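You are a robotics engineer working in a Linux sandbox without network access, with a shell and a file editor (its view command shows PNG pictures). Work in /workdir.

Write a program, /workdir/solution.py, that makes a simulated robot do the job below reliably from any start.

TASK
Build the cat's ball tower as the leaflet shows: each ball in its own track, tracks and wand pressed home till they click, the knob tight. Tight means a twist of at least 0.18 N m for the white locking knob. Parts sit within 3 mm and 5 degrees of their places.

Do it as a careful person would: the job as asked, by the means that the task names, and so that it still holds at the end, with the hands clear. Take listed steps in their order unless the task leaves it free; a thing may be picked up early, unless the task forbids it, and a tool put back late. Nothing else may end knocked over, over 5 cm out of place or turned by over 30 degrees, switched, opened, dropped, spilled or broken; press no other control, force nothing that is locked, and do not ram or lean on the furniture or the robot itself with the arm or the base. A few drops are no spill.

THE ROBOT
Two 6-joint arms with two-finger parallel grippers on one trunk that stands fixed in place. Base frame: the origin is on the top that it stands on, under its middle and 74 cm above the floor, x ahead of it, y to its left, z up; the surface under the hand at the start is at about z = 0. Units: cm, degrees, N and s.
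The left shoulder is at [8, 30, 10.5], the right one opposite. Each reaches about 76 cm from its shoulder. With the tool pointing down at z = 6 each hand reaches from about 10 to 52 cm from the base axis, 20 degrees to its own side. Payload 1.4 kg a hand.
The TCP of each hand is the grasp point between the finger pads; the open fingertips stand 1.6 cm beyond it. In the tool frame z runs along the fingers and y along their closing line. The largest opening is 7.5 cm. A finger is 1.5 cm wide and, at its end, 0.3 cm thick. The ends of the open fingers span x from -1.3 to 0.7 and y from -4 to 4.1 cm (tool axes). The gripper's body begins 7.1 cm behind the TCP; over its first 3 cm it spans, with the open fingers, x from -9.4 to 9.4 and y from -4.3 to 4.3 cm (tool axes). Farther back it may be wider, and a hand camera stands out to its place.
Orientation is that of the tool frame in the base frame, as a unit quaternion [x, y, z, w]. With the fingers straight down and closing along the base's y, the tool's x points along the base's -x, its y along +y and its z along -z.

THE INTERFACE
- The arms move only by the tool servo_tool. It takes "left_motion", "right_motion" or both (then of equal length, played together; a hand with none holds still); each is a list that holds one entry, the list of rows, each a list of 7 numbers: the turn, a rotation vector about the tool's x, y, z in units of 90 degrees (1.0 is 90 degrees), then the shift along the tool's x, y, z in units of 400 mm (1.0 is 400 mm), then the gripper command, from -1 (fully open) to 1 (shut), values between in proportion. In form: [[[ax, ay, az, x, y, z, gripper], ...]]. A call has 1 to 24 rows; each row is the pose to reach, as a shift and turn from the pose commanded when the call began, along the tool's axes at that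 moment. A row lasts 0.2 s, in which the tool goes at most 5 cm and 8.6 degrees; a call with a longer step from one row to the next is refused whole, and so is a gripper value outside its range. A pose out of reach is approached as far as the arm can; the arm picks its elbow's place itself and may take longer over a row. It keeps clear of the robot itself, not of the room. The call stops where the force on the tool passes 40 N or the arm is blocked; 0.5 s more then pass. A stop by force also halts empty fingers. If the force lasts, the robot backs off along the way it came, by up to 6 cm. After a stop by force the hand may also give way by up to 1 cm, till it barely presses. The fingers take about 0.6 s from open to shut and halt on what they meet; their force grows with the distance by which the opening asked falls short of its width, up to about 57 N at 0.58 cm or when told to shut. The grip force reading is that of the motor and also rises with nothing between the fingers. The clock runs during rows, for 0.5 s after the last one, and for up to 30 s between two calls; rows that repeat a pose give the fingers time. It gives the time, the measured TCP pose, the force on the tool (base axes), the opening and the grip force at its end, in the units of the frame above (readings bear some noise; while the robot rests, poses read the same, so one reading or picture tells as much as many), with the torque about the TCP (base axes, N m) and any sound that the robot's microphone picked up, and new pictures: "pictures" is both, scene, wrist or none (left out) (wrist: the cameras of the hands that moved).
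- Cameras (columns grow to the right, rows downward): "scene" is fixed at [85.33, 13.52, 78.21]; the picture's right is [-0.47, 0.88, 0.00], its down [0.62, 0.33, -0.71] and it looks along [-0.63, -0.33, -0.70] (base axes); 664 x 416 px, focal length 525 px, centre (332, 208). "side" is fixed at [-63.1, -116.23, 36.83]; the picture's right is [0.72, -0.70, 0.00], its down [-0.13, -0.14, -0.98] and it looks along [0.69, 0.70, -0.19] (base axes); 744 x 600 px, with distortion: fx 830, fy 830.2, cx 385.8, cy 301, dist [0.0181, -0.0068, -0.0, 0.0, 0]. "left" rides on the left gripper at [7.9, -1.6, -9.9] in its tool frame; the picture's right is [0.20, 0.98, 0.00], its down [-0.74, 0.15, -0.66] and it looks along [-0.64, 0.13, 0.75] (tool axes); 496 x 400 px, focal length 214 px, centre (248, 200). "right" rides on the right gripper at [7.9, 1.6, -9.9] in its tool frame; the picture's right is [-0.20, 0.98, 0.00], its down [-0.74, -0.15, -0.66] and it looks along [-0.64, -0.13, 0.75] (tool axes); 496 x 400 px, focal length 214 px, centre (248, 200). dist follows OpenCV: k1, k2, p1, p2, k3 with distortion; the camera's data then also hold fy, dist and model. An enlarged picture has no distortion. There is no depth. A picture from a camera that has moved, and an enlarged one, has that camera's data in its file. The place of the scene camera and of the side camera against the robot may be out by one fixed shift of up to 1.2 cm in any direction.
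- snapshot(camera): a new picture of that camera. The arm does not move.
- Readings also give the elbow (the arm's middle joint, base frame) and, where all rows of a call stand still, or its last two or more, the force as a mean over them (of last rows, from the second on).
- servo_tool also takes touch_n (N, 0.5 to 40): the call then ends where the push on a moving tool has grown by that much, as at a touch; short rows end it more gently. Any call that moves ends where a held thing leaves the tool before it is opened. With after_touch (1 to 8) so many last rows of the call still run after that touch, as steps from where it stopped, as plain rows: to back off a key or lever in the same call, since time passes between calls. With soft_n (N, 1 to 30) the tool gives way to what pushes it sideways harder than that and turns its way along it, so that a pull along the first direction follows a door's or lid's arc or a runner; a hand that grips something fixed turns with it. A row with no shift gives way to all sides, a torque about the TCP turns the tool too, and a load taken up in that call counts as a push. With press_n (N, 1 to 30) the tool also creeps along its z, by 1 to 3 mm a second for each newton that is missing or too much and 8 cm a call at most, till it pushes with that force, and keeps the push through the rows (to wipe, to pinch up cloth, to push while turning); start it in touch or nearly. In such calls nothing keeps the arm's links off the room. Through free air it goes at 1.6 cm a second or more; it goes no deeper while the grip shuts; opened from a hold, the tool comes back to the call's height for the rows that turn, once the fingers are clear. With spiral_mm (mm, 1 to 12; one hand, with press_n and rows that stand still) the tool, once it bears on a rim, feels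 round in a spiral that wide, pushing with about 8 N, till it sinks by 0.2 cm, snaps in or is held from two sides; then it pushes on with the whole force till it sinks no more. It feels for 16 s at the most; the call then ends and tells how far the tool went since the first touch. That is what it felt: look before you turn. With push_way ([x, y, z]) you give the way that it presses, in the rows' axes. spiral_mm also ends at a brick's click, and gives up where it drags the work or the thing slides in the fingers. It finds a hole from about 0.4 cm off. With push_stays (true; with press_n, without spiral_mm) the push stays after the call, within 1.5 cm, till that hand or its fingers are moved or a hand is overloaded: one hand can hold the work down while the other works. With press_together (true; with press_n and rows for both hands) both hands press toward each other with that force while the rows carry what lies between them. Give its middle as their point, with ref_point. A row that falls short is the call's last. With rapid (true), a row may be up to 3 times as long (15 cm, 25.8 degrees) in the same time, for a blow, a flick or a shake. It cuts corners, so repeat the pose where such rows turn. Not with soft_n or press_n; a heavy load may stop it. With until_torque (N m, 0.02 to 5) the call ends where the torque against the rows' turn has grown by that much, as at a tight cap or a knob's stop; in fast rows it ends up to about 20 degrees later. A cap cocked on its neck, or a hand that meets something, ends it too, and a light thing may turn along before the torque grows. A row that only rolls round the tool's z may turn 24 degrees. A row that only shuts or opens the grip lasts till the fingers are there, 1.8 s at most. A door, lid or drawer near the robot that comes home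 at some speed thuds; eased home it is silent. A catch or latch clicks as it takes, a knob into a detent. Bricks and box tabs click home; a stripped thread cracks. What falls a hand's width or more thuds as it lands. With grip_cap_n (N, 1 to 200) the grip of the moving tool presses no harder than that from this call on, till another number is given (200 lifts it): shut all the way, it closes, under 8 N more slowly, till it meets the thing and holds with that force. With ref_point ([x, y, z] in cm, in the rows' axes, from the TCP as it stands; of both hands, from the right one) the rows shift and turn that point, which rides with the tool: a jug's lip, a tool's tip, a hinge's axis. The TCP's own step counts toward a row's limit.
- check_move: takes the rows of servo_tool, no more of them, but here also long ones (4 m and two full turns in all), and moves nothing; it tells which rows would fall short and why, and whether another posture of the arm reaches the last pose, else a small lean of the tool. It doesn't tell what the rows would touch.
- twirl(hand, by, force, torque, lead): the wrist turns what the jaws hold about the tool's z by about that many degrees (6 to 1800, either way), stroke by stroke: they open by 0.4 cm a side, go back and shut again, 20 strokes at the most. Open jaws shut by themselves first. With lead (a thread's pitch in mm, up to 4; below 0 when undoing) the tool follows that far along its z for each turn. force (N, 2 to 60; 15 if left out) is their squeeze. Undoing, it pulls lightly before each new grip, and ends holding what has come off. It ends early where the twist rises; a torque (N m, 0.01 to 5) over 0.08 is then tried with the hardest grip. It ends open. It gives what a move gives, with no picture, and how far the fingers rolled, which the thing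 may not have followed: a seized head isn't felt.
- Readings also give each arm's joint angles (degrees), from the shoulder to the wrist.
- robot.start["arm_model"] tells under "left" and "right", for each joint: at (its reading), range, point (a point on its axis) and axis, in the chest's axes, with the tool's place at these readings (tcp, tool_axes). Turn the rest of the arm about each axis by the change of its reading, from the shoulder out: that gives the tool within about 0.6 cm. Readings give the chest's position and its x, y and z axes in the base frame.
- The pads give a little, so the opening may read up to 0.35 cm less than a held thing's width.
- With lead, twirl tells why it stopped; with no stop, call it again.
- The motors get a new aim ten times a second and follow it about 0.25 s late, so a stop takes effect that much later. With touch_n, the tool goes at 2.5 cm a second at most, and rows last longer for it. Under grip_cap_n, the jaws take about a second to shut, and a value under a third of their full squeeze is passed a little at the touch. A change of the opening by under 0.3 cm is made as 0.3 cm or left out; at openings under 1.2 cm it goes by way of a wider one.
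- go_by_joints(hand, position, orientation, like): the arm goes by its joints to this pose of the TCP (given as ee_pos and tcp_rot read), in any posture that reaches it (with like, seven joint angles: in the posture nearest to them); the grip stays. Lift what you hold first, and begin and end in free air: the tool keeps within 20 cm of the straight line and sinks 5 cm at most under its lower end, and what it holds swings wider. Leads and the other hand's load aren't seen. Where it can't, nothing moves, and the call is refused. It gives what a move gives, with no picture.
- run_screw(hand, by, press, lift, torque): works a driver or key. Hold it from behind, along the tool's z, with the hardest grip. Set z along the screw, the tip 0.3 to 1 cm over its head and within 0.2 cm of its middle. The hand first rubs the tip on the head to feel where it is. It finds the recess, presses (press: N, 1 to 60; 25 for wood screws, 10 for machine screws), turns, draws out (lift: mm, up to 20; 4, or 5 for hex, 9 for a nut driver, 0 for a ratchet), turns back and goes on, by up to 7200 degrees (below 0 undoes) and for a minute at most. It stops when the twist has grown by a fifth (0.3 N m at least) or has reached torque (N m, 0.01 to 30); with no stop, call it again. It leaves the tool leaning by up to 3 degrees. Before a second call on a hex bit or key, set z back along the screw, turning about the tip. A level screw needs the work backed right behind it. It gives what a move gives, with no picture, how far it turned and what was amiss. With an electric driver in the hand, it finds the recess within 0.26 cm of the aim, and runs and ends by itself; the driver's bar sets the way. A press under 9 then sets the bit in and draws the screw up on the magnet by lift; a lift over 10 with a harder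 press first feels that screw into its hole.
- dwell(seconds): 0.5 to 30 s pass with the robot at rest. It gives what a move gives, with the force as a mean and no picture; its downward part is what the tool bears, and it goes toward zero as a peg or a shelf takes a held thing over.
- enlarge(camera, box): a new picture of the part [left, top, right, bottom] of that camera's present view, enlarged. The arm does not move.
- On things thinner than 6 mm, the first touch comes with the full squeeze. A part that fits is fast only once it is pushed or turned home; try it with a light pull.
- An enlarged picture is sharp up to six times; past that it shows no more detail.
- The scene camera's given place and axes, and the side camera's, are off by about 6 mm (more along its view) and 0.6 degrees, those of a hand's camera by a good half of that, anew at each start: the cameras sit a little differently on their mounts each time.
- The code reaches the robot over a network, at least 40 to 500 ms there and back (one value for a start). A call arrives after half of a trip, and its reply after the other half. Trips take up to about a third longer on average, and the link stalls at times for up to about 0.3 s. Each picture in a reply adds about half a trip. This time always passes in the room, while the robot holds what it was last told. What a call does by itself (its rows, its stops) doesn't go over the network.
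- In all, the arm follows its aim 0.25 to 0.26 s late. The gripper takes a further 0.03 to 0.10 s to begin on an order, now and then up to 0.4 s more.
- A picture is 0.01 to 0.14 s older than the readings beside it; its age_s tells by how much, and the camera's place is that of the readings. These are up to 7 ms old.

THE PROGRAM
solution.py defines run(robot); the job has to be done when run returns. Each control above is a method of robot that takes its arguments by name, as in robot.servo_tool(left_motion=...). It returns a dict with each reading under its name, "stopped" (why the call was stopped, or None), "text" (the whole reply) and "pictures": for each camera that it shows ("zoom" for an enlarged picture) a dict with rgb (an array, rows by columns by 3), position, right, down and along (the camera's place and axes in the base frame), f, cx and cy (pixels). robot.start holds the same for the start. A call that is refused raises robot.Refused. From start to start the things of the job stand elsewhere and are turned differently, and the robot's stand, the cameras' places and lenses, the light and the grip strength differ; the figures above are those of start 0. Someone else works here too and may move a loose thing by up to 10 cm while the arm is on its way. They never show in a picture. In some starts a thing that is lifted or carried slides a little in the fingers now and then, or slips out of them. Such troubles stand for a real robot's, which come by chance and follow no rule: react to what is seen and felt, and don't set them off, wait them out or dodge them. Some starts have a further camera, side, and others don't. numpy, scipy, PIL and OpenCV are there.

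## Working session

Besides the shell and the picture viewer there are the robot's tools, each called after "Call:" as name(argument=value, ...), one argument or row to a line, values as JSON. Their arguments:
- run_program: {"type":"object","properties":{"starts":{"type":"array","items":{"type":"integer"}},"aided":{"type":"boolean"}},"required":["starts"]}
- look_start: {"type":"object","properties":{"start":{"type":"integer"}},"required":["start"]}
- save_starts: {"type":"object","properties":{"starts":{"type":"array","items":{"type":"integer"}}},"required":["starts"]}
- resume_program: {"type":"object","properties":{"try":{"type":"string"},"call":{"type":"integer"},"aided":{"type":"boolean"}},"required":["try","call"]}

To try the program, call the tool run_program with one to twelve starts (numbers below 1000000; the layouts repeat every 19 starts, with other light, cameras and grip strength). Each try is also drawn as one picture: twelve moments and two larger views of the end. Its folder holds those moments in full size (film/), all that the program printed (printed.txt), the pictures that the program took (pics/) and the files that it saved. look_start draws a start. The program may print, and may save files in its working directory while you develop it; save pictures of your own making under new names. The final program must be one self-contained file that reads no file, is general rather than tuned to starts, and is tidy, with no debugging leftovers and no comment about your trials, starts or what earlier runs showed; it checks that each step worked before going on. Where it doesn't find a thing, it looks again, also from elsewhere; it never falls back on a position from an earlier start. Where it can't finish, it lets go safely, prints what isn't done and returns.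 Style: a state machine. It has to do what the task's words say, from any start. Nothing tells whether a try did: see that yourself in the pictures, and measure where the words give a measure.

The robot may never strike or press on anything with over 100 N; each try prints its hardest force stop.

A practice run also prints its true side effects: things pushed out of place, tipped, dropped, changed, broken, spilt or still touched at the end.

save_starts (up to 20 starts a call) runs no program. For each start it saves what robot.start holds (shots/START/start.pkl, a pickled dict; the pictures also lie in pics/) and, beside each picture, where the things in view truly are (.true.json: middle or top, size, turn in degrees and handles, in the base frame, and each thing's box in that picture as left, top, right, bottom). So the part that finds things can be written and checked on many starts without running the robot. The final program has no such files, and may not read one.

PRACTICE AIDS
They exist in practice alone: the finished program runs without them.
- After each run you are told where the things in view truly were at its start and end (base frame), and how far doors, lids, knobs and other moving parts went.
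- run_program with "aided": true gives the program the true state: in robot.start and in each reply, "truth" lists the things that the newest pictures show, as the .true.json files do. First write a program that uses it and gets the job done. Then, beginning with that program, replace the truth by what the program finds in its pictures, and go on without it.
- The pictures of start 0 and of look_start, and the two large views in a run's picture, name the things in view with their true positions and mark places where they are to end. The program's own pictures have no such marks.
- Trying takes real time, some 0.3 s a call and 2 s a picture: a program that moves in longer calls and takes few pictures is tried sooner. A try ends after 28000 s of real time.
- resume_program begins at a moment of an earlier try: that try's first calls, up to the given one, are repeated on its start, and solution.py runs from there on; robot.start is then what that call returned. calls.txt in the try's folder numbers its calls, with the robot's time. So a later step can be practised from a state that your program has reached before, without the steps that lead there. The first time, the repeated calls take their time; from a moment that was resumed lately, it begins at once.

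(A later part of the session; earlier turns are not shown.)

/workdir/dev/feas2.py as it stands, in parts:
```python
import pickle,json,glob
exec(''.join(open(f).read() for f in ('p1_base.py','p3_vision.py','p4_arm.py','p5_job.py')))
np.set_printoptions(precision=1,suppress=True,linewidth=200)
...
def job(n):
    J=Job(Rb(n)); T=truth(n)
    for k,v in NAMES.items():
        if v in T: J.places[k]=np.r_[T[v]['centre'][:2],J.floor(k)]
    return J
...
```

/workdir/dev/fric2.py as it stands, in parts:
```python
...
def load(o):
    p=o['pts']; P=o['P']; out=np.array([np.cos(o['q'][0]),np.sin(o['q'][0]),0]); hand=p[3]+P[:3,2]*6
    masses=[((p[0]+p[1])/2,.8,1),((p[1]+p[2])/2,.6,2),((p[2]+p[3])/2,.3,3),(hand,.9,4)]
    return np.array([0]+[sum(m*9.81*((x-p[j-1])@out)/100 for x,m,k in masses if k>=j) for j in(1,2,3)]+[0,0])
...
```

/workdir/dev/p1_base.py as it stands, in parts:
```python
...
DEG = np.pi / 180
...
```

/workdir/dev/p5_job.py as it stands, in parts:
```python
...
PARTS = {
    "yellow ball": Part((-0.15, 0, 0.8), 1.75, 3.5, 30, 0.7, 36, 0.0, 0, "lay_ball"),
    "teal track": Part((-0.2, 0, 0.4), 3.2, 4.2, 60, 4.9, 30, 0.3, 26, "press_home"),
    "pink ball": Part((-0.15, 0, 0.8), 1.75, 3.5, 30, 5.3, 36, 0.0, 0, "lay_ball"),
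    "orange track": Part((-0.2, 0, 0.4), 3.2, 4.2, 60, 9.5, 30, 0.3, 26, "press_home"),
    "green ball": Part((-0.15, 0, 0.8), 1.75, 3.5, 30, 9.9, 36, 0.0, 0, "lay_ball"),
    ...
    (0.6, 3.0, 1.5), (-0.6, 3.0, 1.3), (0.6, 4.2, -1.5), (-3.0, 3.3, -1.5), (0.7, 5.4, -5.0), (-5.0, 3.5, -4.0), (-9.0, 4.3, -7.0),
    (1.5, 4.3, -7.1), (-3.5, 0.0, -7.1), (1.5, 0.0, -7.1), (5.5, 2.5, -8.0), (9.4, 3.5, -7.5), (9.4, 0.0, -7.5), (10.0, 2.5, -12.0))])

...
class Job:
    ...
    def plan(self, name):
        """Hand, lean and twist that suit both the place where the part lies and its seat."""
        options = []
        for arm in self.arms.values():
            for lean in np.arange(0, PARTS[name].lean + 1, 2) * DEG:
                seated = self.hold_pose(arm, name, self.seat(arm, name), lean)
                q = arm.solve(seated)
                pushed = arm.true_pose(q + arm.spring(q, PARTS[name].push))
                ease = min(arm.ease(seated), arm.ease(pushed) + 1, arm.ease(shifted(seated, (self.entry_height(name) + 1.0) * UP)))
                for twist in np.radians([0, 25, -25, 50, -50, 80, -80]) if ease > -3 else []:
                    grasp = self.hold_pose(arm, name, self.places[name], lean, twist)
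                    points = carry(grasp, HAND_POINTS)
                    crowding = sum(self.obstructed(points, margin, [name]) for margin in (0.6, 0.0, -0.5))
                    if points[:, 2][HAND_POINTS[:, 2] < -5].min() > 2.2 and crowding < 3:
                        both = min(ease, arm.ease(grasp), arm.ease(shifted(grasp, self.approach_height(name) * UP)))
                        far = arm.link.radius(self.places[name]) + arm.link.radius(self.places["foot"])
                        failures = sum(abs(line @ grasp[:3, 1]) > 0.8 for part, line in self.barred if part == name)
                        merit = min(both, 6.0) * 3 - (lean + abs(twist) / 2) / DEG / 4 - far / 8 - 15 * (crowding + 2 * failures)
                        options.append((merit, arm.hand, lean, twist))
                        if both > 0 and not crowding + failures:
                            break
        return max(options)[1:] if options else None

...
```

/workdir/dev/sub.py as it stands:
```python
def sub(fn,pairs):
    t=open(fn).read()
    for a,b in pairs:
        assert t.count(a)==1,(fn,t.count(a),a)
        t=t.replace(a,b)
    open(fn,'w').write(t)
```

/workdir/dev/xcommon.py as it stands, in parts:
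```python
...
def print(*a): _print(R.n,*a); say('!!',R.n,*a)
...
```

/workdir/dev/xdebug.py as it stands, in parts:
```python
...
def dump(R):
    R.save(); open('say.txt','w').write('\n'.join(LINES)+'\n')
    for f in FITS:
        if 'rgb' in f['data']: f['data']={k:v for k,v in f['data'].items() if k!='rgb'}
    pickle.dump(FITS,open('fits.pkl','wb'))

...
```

```bash
cd /workdir/dev; cat p3_vision.py
```

```text
# ---------------------------------------------------------------- shapes

class Turned:
    """A turned solid about its z axis. The profile (radius, height) runs from its underside upwards."""

    CELL = 0.02

    def __init__(self, colour, profile):
        self.colour, self.profile = colour, np.array(profile, float)
        self.radius, self.top = self.profile.max(0)
        self.bottom = self.profile[:, 1].min()
        closed = np.vstack([[0, self.profile[0, 1]], self.profile, [0, self.profile[-1, 1]]]) - [0, self.bottom]
        solid = np.zeros((int((self.top - self.bottom) / self.CELL) + 6, int(self.radius / self.CELL) + 4), np.uint8)
        cv2.fillPoly(solid, [np.round(closed / self.CELL + [0, 2]).astype(np.int32)], 1)
        self.solid = cv2.erode(solid, np.ones((3, 3), np.uint8)) > 0

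    def raised(self, height):
        return Turned(self.colour, self.profile + [0, height])

    def lumps(self, eye):
        """Point sets whose convex hulls make up the solid."""
        rings = [ring_points(radius, height, np.arange(48) * np.pi / 24) for radius, height in self.profile]
        return [np.vstack(pair) for pair in zip(rings, rings[1:])]

    def edges(self, eye):
        """Points and tangents of the corners and side lines that are in view from the eye."""
        points, tangents = [], []
        for index, (radius, height) in enumerate(self.profile):
            count = int(np.clip(18 * radius, 20, 110))
            angles = (np.arange(count) + 0.37 * index) * 2 * np.pi / count
            points.append(ring_points(radius, height, angles))
            tangents.append(ring_points(1.0, 0.0, angles + np.pi / 2))
        bearing, distance = np.arctan2(eye[1], eye[0]), np.hypot(eye[0], eye[1])
        for (radius, low), (upper_radius, high) in zip(self.profile, self.profile[1:]):
            if radius == upper_radius and high > low + 0.5 and distance > radius:
                heights = np.arange(low + 0.15, high - 0.1, 0.2)
                for side in (-1, 1):
                    points.append(ring_points(radius, heights, bearing + side * np.arccos(radius / distance)))
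                    tangents.append(np.tile(UP, (len(heights), 1)))
        points, tangents = np.vstack(points), np.vstack(tangents)
        march = points[:, None] + unit(eye - points)[:, None] * np.geomspace(0.05, 16, 70)[:, None]
        rows = np.clip(np.round((march[..., 2] - self.bottom) / self.CELL + 2), 0, self.solid.shape[0] - 1)
        columns = np.minimum(np.round(np.hypot(march[..., 0], march[..., 1]) / self.CELL), self.solid.shape[1] - 1)
        seen = ~self.solid[rows.astype(int), columns.astype(int)].any(1)
        return points[seen], tangents[seen]


class Pin(Turned):
    """A piece that may be sunk in a hole: it hides things, but its edges can't be relied on."""

    def edges(self, eye):
        return np.zeros((0, 3)), np.zeros((0, 3))


class Ball:
    def __init__(self, colour, radius, height):
        self.colour, self.radius, self.centre = colour, radius, height * UP
        self.top, self.bottom = height + radius, height - radius

    def raised(self, height):
        return Ball(self.colour, self.radius, self.centre[2] + height)

    def lumps(self, eye):
        return [self.edges(eye)[0]]

    def edges(self, eye):
        share = self.radius / np.linalg.norm(eye - self.centre)
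        facing, angles = swing(UP, unit(eye - self.centre)), np.arange(60) * np.pi / 30
        rim = ring_points(self.radius * np.sqrt(1 - share ** 2), self.radius * share, angles)
        return self.centre + rim @ facing.T, ring_points(1.0, 0.0, angles + np.pi / 2) @ facing.T


def ring_points(radius, height, angle):
    return np.stack(np.broadcast_arrays(radius * np.cos(angle), radius * np.sin(angle), height), -1)


def track_profile(radius, rim, floor, peg, peg_top, peg_chamfer):
    """A dish with a rim, a ball channel, a platform, a hub and a peg."""
    chamfer, inner, platform, hub, hub_top = 0.12, radius - 0.35, radius - 3.75, 2.1, floor + 4.2
    return [(radius, 0.1), (radius, rim - chamfer), (radius - chamfer, rim), (inner + chamfer, rim),
            (inner, rim - chamfer), (inner, floor), (platform, floor), (platform, floor + 1 - chamfer),
            (platform - chamfer, floor + 1), (hub, floor + 1), (hub, hub_top - chamfer), (hub - chamfer, hub_top),
            (peg, hub_top), (peg, peg_top - peg_chamfer), (peg - peg_chamfer, peg_top)]


SHAPES = {
    "foot": [Turned("purple", track_profile(8.85, 1.9, 0.7, 1.29, 5.9, 0.2))],
    "teal track": [Turned("teal", track_profile(7.65, 1.6, 0.4, 1.29, 5.6, 0.2))],
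    "orange track": [Turned("orange", track_profile(6.45, 1.6, 0.4, 0.5, 7.4, 0.1))],
    "cover": [Turned("blue", [(5.2, 0), (5.2, 0.3), (1.8, 0.8), (1.8, 1.7), (1.7, 1.8), (0.625, 1.8)])],
    "knob": [Turned("white", [(1.65, 0), (1.7, 0.05), (1.7, 2.45), (1.65, 2.5), (0.3, 2.5)])],
    "wand": [Pin("red", [(0.28, 0), (0.28, 1.0)]), Turned("red", [(0.7, 1.0), (0.7, 2.45), (0.6, 2.55)]), Ball("red", 1.2, 7.8)],
    "yellow ball": [Ball("yellow", 1.75, 1.75)],
    "pink ball": [Ball("pink", 1.75, 1.75)],
    "green ball": [Ball("green", 1.75, 1.75)],
}

# Middle and half width of the hue (degrees), and least saturation.
COLOURS = {"red": (2, 10, 0.35), "orange": (23, 11, 0.27), "yellow": (52, 17, 0.27), "green": (131, 20, 0.33),
           "teal": (182, 17, 0.22), "blue": (220, 19, 0.22), "purple": (270, 22, 0.2), "pink": (326, 24, 0.22)}

# A finger's outline in the tool frame, y counted outwards from its pad: from its back, over its tip, to its far side.
FINGER = np.array([(0.66, 2.09, -4.6), (0.64, 0.69, -1.24), (0.63, 0.22, 1.44), (0.6, 0.0, 1.42),
                   (-0.53, -0.07, 1.23), (-4.45, 0.18, -2.99)])


def finger_points(outline, gap, side):
    return (np.asarray(outline) + [0, gap / 2, 0]) * [1, side, 1]


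def hand_lumps(gap):
    """The fingers and the gripper's body, as the hand camera sees them."""
    finger = [*FINGER, (0.8, 0.1, -7.0), (0.8, 2.5, -5.4), (0.8, 2.5, -7.5), (-8.0, 0.3, -7.0)]
    body = [(x, y, z) for x in (-9.0, 1.8) for y in (-5.0, 5.0) for z in (-7.0, -12.0)]
    return [finger_points(finger, gap, -1), finger_points(finger, gap, 1), np.array(body)]


# ---------------------------------------------------------------- pictures

class Picture:
    """A picture with its camera's pose, and a mask of what hides the table in it."""

    def __init__(self, data):
        axes = Rotation.from_matrix(np.array([data["right"], data["down"], data["along"]]).T).as_matrix()
        self.camera = pose(axes, data["position"])
        self.f, self.centre = data["f"], np.array([data["cx"], data["cy"]]) - 0.5
        self.rgb = cv2.GaussianBlur(np.asarray(data["rgb"], np.float32), (0, 0), 0.7)
        self.hsv = cv2.cvtColor(self.rgb, cv2.COLOR_RGB2HSV)
        self.hidden = np.zeros(self.rgb.shape[:2], np.float32)
        self.tints = {}

    def blend(self, pictures):
        self.rgb = np.mean([picture.rgb for picture in pictures], 0)
        self.hsv = cv2.cvtColor(self.rgb, cv2.COLOR_RGB2HSV)

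    def project(self, points):
        local = carry(inverse(self.camera), points)
        return self.f * local[..., :2] / np.maximum(local[..., 2:], 0.3) + self.centre

    def scale(self, point):
        """Pixels for a cm at that place."""
        return self.f / max(carry(inverse(self.camera), point)[2], 3.0)

    def tint(self, colour):
        """How surely each pixel has that colour, from 0 to 1."""
        if colour not in self.tints:
            hue, saturation, value = np.moveaxis(self.hsv, 2, 0)
            if colour == "white":
                level = np.log(value + 20) / np.log(2.0) - 8.1
                self.tints[colour] = (1 + level / 1.5) * np.clip((0.4 - saturation) / 0.1, 0.7, 1)
            else:
                middle, width, least = COLOURS[colour]
                off = np.abs((hue - middle + 180) % 360 - 180)
                least = least * np.interp(value, (225, 250), (1, 0.55)).astype(np.float32)
                self.tints[colour] = (np.clip((width - off) / 4 + 0.5, 0, 1) * np.clip((saturation - least) / 0.1 + 0.5, 0, 1)
                                      * np.clip(value / 12 - 1, 0, 1))
        return self.tints[colour]

    def mask(self, lumps, frame):
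        result = np.zeros(self.hidden.shape, np.float32)
        for lump in lumps:
            pixels = np.round(16 * np.clip(self.project(carry(frame, lump)), -4000, 4000)).astype(np.int32)
            cv2.fillConvexPoly(result, cv2.convexHull(pixels), 1.0, shift=4)
        return result

    def shape_mask(self, shapes, frame):
        eye = carry(inverse(frame), self.camera[:3, 3])
        return self.mask([lump for shape in shapes for lump in shape.lumps(eye)], frame)

    def hide(self, mask, margin):
        self.hidden = np.maximum(self.hidden, grown(mask, margin))

    def normals(self, points, tangents):
        pixels = self.project(points)
        along = unit(self.project(points + 0.02 * tangents) - pixels)
        return pixels, np.c_[along[:, 1], -along[:, 0]]

    def edge_strength(self, pixels, normals):
        step = np.linalg.norm(sample(self.rgb, pixels + normals) - sample(self.rgb, pixels - normals), axis=-1)
        return step / (sample(self.hsv[..., 2], pixels) + 40)

    def nearest_edges(self, pixels, normals, reach):
        """The offset of the nearest clear edge along each normal, and how far it can be trusted."""
        offsets = np.arange(-reach - 0.5, reach + 0.6, 0.5)
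        strength = self.edge_strength(pixels[:, None] + normals[:, None] * offsets[:, None], 0.8 * normals[:, None])
        return peaks(strength, offsets, np.sqrt(np.minimum(strength, 0.3)) * np.exp(-2.5 * (offsets / reach) ** 2), 0.12)

    def best_shift(self, points, tangents, reach):
        """The shift, up to the reach along each axis, that best lays the points on edges of the picture."""
        normals, best = self.normals(points, tangents)[1], np.zeros(3)
        if len(points):
            cube, step = np.stack(np.meshgrid(*[np.arange(-8, 9)] * 3), -1).reshape(-1, 3), np.asarray(reach) / 8
            for _ in range(3):
                shifts, width = best + step * cube, max(0.8 * step.max() * self.scale(points.mean(0)), 0.8)
                strength = self.edge_strength(self.project(points + shifts[:, None]), width * normals)
                merit = np.sqrt(np.minimum(strength, 0.5)).mean(1) - 0.02 * ((shifts / reach) ** 2).sum(1)
                best, step = shifts[merit.argmax()], step / 3.5
        return best

    def colour_edges(self, colour, pixels, outward, reach):
        """The offset along each outward normal at which the colour ends, and how far it can be trusted."""
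        offsets = np.linspace(-reach, reach, 31)
        places = pixels[:, None] + outward[:, None] * offsets[:, None]
        steps = np.array([1.0, 2.0, 3.5]) * max(1.0, reach / 12)
        tint = self.tint(colour)
        drop = np.mean([sample(tint, places - step * outward[:, None]) - sample(tint, places + step * outward[:, None])
                        for step in steps], 0)
        drop *= 1 - sample(self.hidden, places + steps[-1] * outward[:, None], 1.0)
        return peaks(drop, offsets, drop * np.exp(-0.7 * (offsets / reach) ** 2), 0.8)


def sample(image, pixels, outside=0.0):
    flat = np.asarray(pixels, np.float32).reshape(-1, 2)
    padded = np.zeros((-(-max(len(flat), 1) // 1024) * 1024, 2), np.float32)
    padded[:len(flat)] = flat
    values = cv2.remap(image, padded.reshape(-1, 1024, 2), None, cv2.INTER_LINEAR, borderValue=outside)
    return values.reshape(len(padded), -1)[:len(flat)].reshape(np.shape(pixels)[:-1] + image.shape[2:])


def grown(mask, margin):
    size = 2 * int(round(abs(margin))) + 1
    return (cv2.dilate if margin > 0 else cv2.erode)(mask, cv2.getStructuringElement(cv2.MORPH_ELLIPSE, (size, size)))


def peaks(values, offsets, merit, clear):
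    """In each row the local maximum of the most merit: its offset, and a weight that is 1 from 'clear' on."""
    is_peak = (values[:, 1:-1] >= values[:, :-2]) & (values[:, 1:-1] > values[:, 2:])
    rows, best = np.arange(len(values)), (is_peak * merit[:, 1:-1]).argmax(1) + 1
    before, peak, after = (values[rows, best + k] for k in (-1, 0, 1))
    between = np.clip(0.5 * (before - after) / np.minimum(before - 2 * peak + after, -1e-6), -0.5, 0.5)
    weight = is_peak[rows, best - 1] * np.clip((peak / clear - 0.25) / 0.75, 0, 1)
    return offsets[best] + between * (offsets[1] - offsets[0]), weight


# ---------------------------------------------------------------- fitting

def nudged(frame, change):
    """The frame shifted by the first three numbers, and tilted about x and y by the last two."""
    return pose(turn([change[3], change[4], 0.0]) @ frame[:3, :3], frame[:3, 3] + change[:3])


class Fit:
    """Fits a stack of shapes, lowest first, to a picture: place and tilt, each held loosely to a guess.

    spread tells how far the guess may be out: sideways, in height and in tilt.
    riders are shapes that sit loosely on the stack: they only hide a part of it.
    """

    def __init__(self, picture, shapes, guess, spread, riders=()):
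        self.picture, self.shapes, self.guess, self.riders = picture, shapes, guess, riders
        self.spread = np.array(spread)[[0, 0, 1, 2, 2]]
        self.change, self.frame = np.zeros(5), guess
        self.scale = picture.scale(carry(guess, (shapes[0].bottom + shapes[-1].top) / 2 * UP))
        starts = [self.likely_shift(2 * self.spread[:3])]
        if shapes[0].colour == "white":
            self.follow_edges(starts.pop())
        else:
            reach = max(2 * spread[0] * self.scale, 5.0)
            while reach > 2.5:
                self.survey()
                self.follow_outline(reach)
                reach *= 0.55
            starts.append(self.likely_shift(np.minimum(2 * self.spread[:3], 0.8)))
        self.survey()
        starts += self.likely_tilts() if spread[2] > 0.6 * DEG else [self.change]
        self.support = self.follow_edges(max(map(self.follow_edges, starts), key=lambda trial: trial[0])[1])[0]
        doubts = np.sqrt(np.diag(np.linalg.inv(self.certainty)))
        self.doubt, self.tilt_doubt = doubts[:2].max(), doubts[3:].max()
        self.survey()

    def survey(self):
        """Lists the edge points that are in view, and measures how well the colours agree."""
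        picture = self.picture
        hidden = np.maximum(picture.hidden, grown(picture.shape_mask(self.riders, self.frame), 1 + 0.15 * self.scale))
        eye = carry(inverse(self.frame), picture.camera[:3, 3])
        self.outlines, found, in_view, coloured = [], [], 0.0, 0.0
        for shape in self.shapes[::-1]:
            mask = picture.shape_mask([shape], self.frame)
            points, tangents = shape.edges(eye)
            pixels, normals = picture.normals(carry(self.frame, points), tangents @ self.frame[:3, :3].T)
            free = sum(sample(hidden, pixels + k * normals, 1.0) for k in (-3, 3)) < 0.01
            side = np.round(sample(mask, pixels - 1.5 * normals) - sample(mask, pixels + 1.5 * normals))
            rim = free & (side != 0)
            self.outlines.append((shape.colour, points[rim], tangents[rim] * side[rim, None]))
            found.append(np.c_[points, tangents][free])
            shown = grown(mask, -1) * (1 - hidden)
            in_view += shown.sum()
            coloured += (shown * (picture.hsv[..., 1] < 0.35 if shape.colour == "white" else picture.tint(shape.colour))).sum()
            hidden = np.maximum(hidden, grown(mask, 1))
        self.points, self.tangents = np.hsplit(np.vstack(found), 2)
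        self.colour = coloured / max(in_view, 1.0)

    def view(self, points, tangents):
        """Pixels and normals of the edge points, and how a change of the pose moves them along the normals."""
        pixels, normals = self.picture.normals(carry(self.frame, points), tangents @ self.frame[:3, :3].T)
        moved = [self.picture.project(carry(nudged(self.frame, step), points)) for step in 1e-3 * np.eye(5)]
        return pixels, normals, np.array([((shift - pixels) * normals).sum(1) / 1e-3 for shift in moved]).T

    def update(self, slopes, offsets, weights, noise, spread):
        """A robust least-squares step. Neighbouring points err alike, so they count for less."""
        step = np.zeros(5)
        for slack in (6, 3, 1.5, 1, 1):
            weight = 0.15 * weights / noise ** 2 / (1 + ((offsets - slopes @ step) / (slack * noise)) ** 2)
            self.certainty = slopes.T @ (slopes * weight[:, None]) + np.diag(spread ** -2.0)
            step = np.linalg.solve(self.certainty, slopes.T @ (weight * offsets) - self.change / spread ** 2)
        self.change = self.change + step
        self.frame = nudged(self.guess, self.change)

    def follow_outline(self, reach):
        parts = []
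        for colour, points, tangents in self.outlines:
            pixels, outward, slopes = self.view(points, tangents)
            parts.append(np.column_stack([slopes, *self.picture.colour_edges(colour, pixels, outward, reach)]))
        table = np.vstack(parts)
        self.update(table[:, :5], table[:, 5], table[:, 6], max(reach / 8, 0.7), np.minimum(self.spread, [9, 9, 9, DEG, DEG]))

    def likely_shift(self, reach):
        """A change without tilt, near the present one, that best matches all edges."""
        self.survey()
        level, few = shifted(self.guess, self.change[:3]), slice(None, None, 1 + len(self.points) // 170)
        shift = self.picture.best_shift(carry(level, self.points[few]), self.tangents[few] @ level[:3, :3].T, reach)
        return np.r_[self.change[:3] + shift, 0.0, 0.0]

    def likely_tilts(self):
        """Changes that keep the outline where it is and best match the inner edges."""
        tilts = np.linspace(-2.2, 2.2, 13) * self.spread[3]
        tilts = np.stack(np.meshgrid(tilts, tilts), -1).reshape(-1, 2)
        steps = np.c_[-tilts @ np.linalg.solve(self.certainty[:3, :3], self.certainty[:3, 3:]).T, tilts]
        pixels, normals, slopes = self.view(self.points, self.tangents)
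        strength = self.picture.edge_strength(pixels + normals * (steps @ slopes.T)[..., None], 1.2 * normals)
        merit = np.sqrt(np.minimum(strength, 0.3)).sum(1).astype(np.float32).reshape(13, 13)
        merit *= merit >= cv2.dilate(merit, np.ones((3, 3), np.uint8))
        return [self.change, *(self.change + steps[np.argsort(-merit.ravel())[:3]])]

    def follow_edges(self, change):
        """The share of the edge points that find their edge, and the change that does it."""
        self.change, self.frame = change, nudged(self.guess, change)
        for reach in (3.5, 3, 2.5, 2, 2):
            pixels, normals, slopes = self.view(self.points, self.tangents)
            offsets, weights = self.picture.nearest_edges(pixels, normals, reach)
            self.update(slopes, offsets, weights, reach / 5, self.spread)
        return (weights * np.exp(-0.5 * (offsets / 0.8) ** 2)).sum() / max(len(weights), 1), self.change


def camera_offset(picture, gap):
    """How far a hand camera, given in the tool frame, sits from its given place, judged by the open fingers."""
    points, tangents = [], []
    for side in (-1, 1):
        outline = finger_points(FINGER, gap, side)
        for first, second, count in zip(outline, outline[1:], (12, 10, 3, 5, 14)):
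            points.append(np.linspace(first, second, count + 2)[1:-1])
            tangents.append(np.tile(unit(second - first), (count, 1)))
    points = np.vstack(points)
    normals = picture.normals(points, np.vstack(tangents))[1]
    best, cube = np.zeros(3), np.stack(np.meshgrid(*[np.arange(-10, 11)] * 3), -1).reshape(-1, 3)
    for step, width in ((0.12, 2.0), (0.025, 0.8)):
        offsets = best + step * cube
        strength = picture.edge_strength(picture.project(points - offsets[:, None]), width * normals)
        best = offsets[(np.sqrt(strength).mean(1) - 0.02 * (offsets ** 2).sum(1)).argmax()]
    return best


def search(picture, shape, floor, area):
    """Where on the floor, within the area (least and most x and y), a shape seems to stand: scores and places, best first."""
    height = floor + (shape.centre[2] if isinstance(shape, Ball) else shape.profile[shape.profile[:, 0] == shape.radius, 1].max())
    cell = shape.radius / 9
    xs, ys = (np.arange(low - 14 * cell, high + 14 * cell, cell) for low, high in area)
    pixels = picture.project(np.stack(np.broadcast_arrays(xs[:, None], ys, height), -1))
    in_view = 1 - sample(picture.hidden, pixels, 1.0)
    tint = sample(picture.tint(shape.colour), pixels) * in_view
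    grid = np.mgrid[-14:15, -14:15] / 9
    radii = np.hypot(*grid)

    def mean(region):
        kernel = region.astype(np.float32) / region.sum()
        share = cv2.filter2D(in_view, -1, kernel)
        return cv2.filter2D(tint, -1, kernel) / np.maximum(share, 0.05), np.minimum(share / 0.55, 1)

    ring = (radii >= 1.15) & (radii <= 1.55)
    (inner, inner_share), (around, around_share) = mean((radii >= 0.3) & (radii <= 0.9)), mean(ring)
    if shape.colour == "white":
        # Corners of white things look like a disc from one side only.
        halves = [ring & (grid[0] * np.cos(angle) + grid[1] * np.sin(angle) > 0) for angle in np.arange(8) * np.pi / 4]
        inner, around = 2 * inner, 2 * np.max([mean(half)[0] for half in halves], 0)
    score = ((inner - around) * inner_share * around_share)[14:-14, 14:-14]
    found = []
    for _ in range(3):
        row, column = np.unravel_index(score.argmax(), score.shape)
        found.append((float(score[row, column]), np.array([xs[row + 14], ys[column + 14], floor])))
        score[max(row - 12, 0):row + 13, max(column - 12, 0):column + 13] = 0
    return found
```

```bash
cd /workdir/dev; cat > plans.py <<'EOF'
exec(open('feas2.py').read().split("if __name__")[0])
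import sys
def allplans():
    out={}
    for n in range(19):
        J=job(n)
        for name in PARTS:
            if name not in J.places: 
                J.built.append(name); continue
            p=J.plan(name)
            out[n,name]=None if p is None else (p[0],round(p[1]/DEG),round(p[2]/DEG))
            J.places.pop(name); J.built.append(name)
    return out
pickle.dump(allplans(),open(sys.argv[1],'wb'))
EOF
cp p5_job.py old/p5_job_run029.py
time python plans.py /tmp/plansA.pkl
python - <<'EOF'
from sub import sub
sub('p5_job.py',[("""    (1.5, 4.3, -7.1), (-3.5, 0.0, -7.1), (1.5, 0.0, -7.1), (5.5, 2.5, -8.0), (9.4, 3.5, -7.5), (9.4, 0.0, -7.5), (10.0, 2.5, -12.0))])""",
"""    (-7.0, 4.0, -5.5), (-4.0, 3.4, -2.8), (-3.5, 5.0, -5.5), (-6.5, 4.5, -7.0), (1.5, 4.3, -7.1), (-3.5, 0.0, -7.1), (1.5, 0.0, -7.1),
    (5.5, 2.5, -8.0), (9.4, 3.5, -7.5), (9.4, 0.0, -7.5), (10.0, 2.5, -12.0))])"""),
("for margin in (0.6, 0.0, -0.5))","for margin in (1.0, 0.2, -0.5))")])
EOF
python plans.py /tmp/plansB.pkl
python - <<'EOF'
import pickle
A=pickle.load(open('/tmp/plansA.pkl','rb'));B=pickle.load(open('/tmp/plansB.pkl','rb'))
for k in A:
    if A[k]!=B[k]: print(k,A[k],B[k])
print(len(A), sum(v is None for v in B.values()))
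EOF
```

```text
152 0
real	0m47.416s
user	0m47.426s
sys	0m0.067s
```

```bash
cd /workdir/dev; cat p1_base.py p3_vision.py p4_arm.py p5_job.py > ../solution.py; python -m py_compile ../solution.py; cp ../solution.py old/clean_v1.py; wc ../solution.py; python -m pyflakes ../solution.py 2>&1 | head
```

```text
 1457  8662 74184 ../solution.py
python3.13: No module named pyflakes
```

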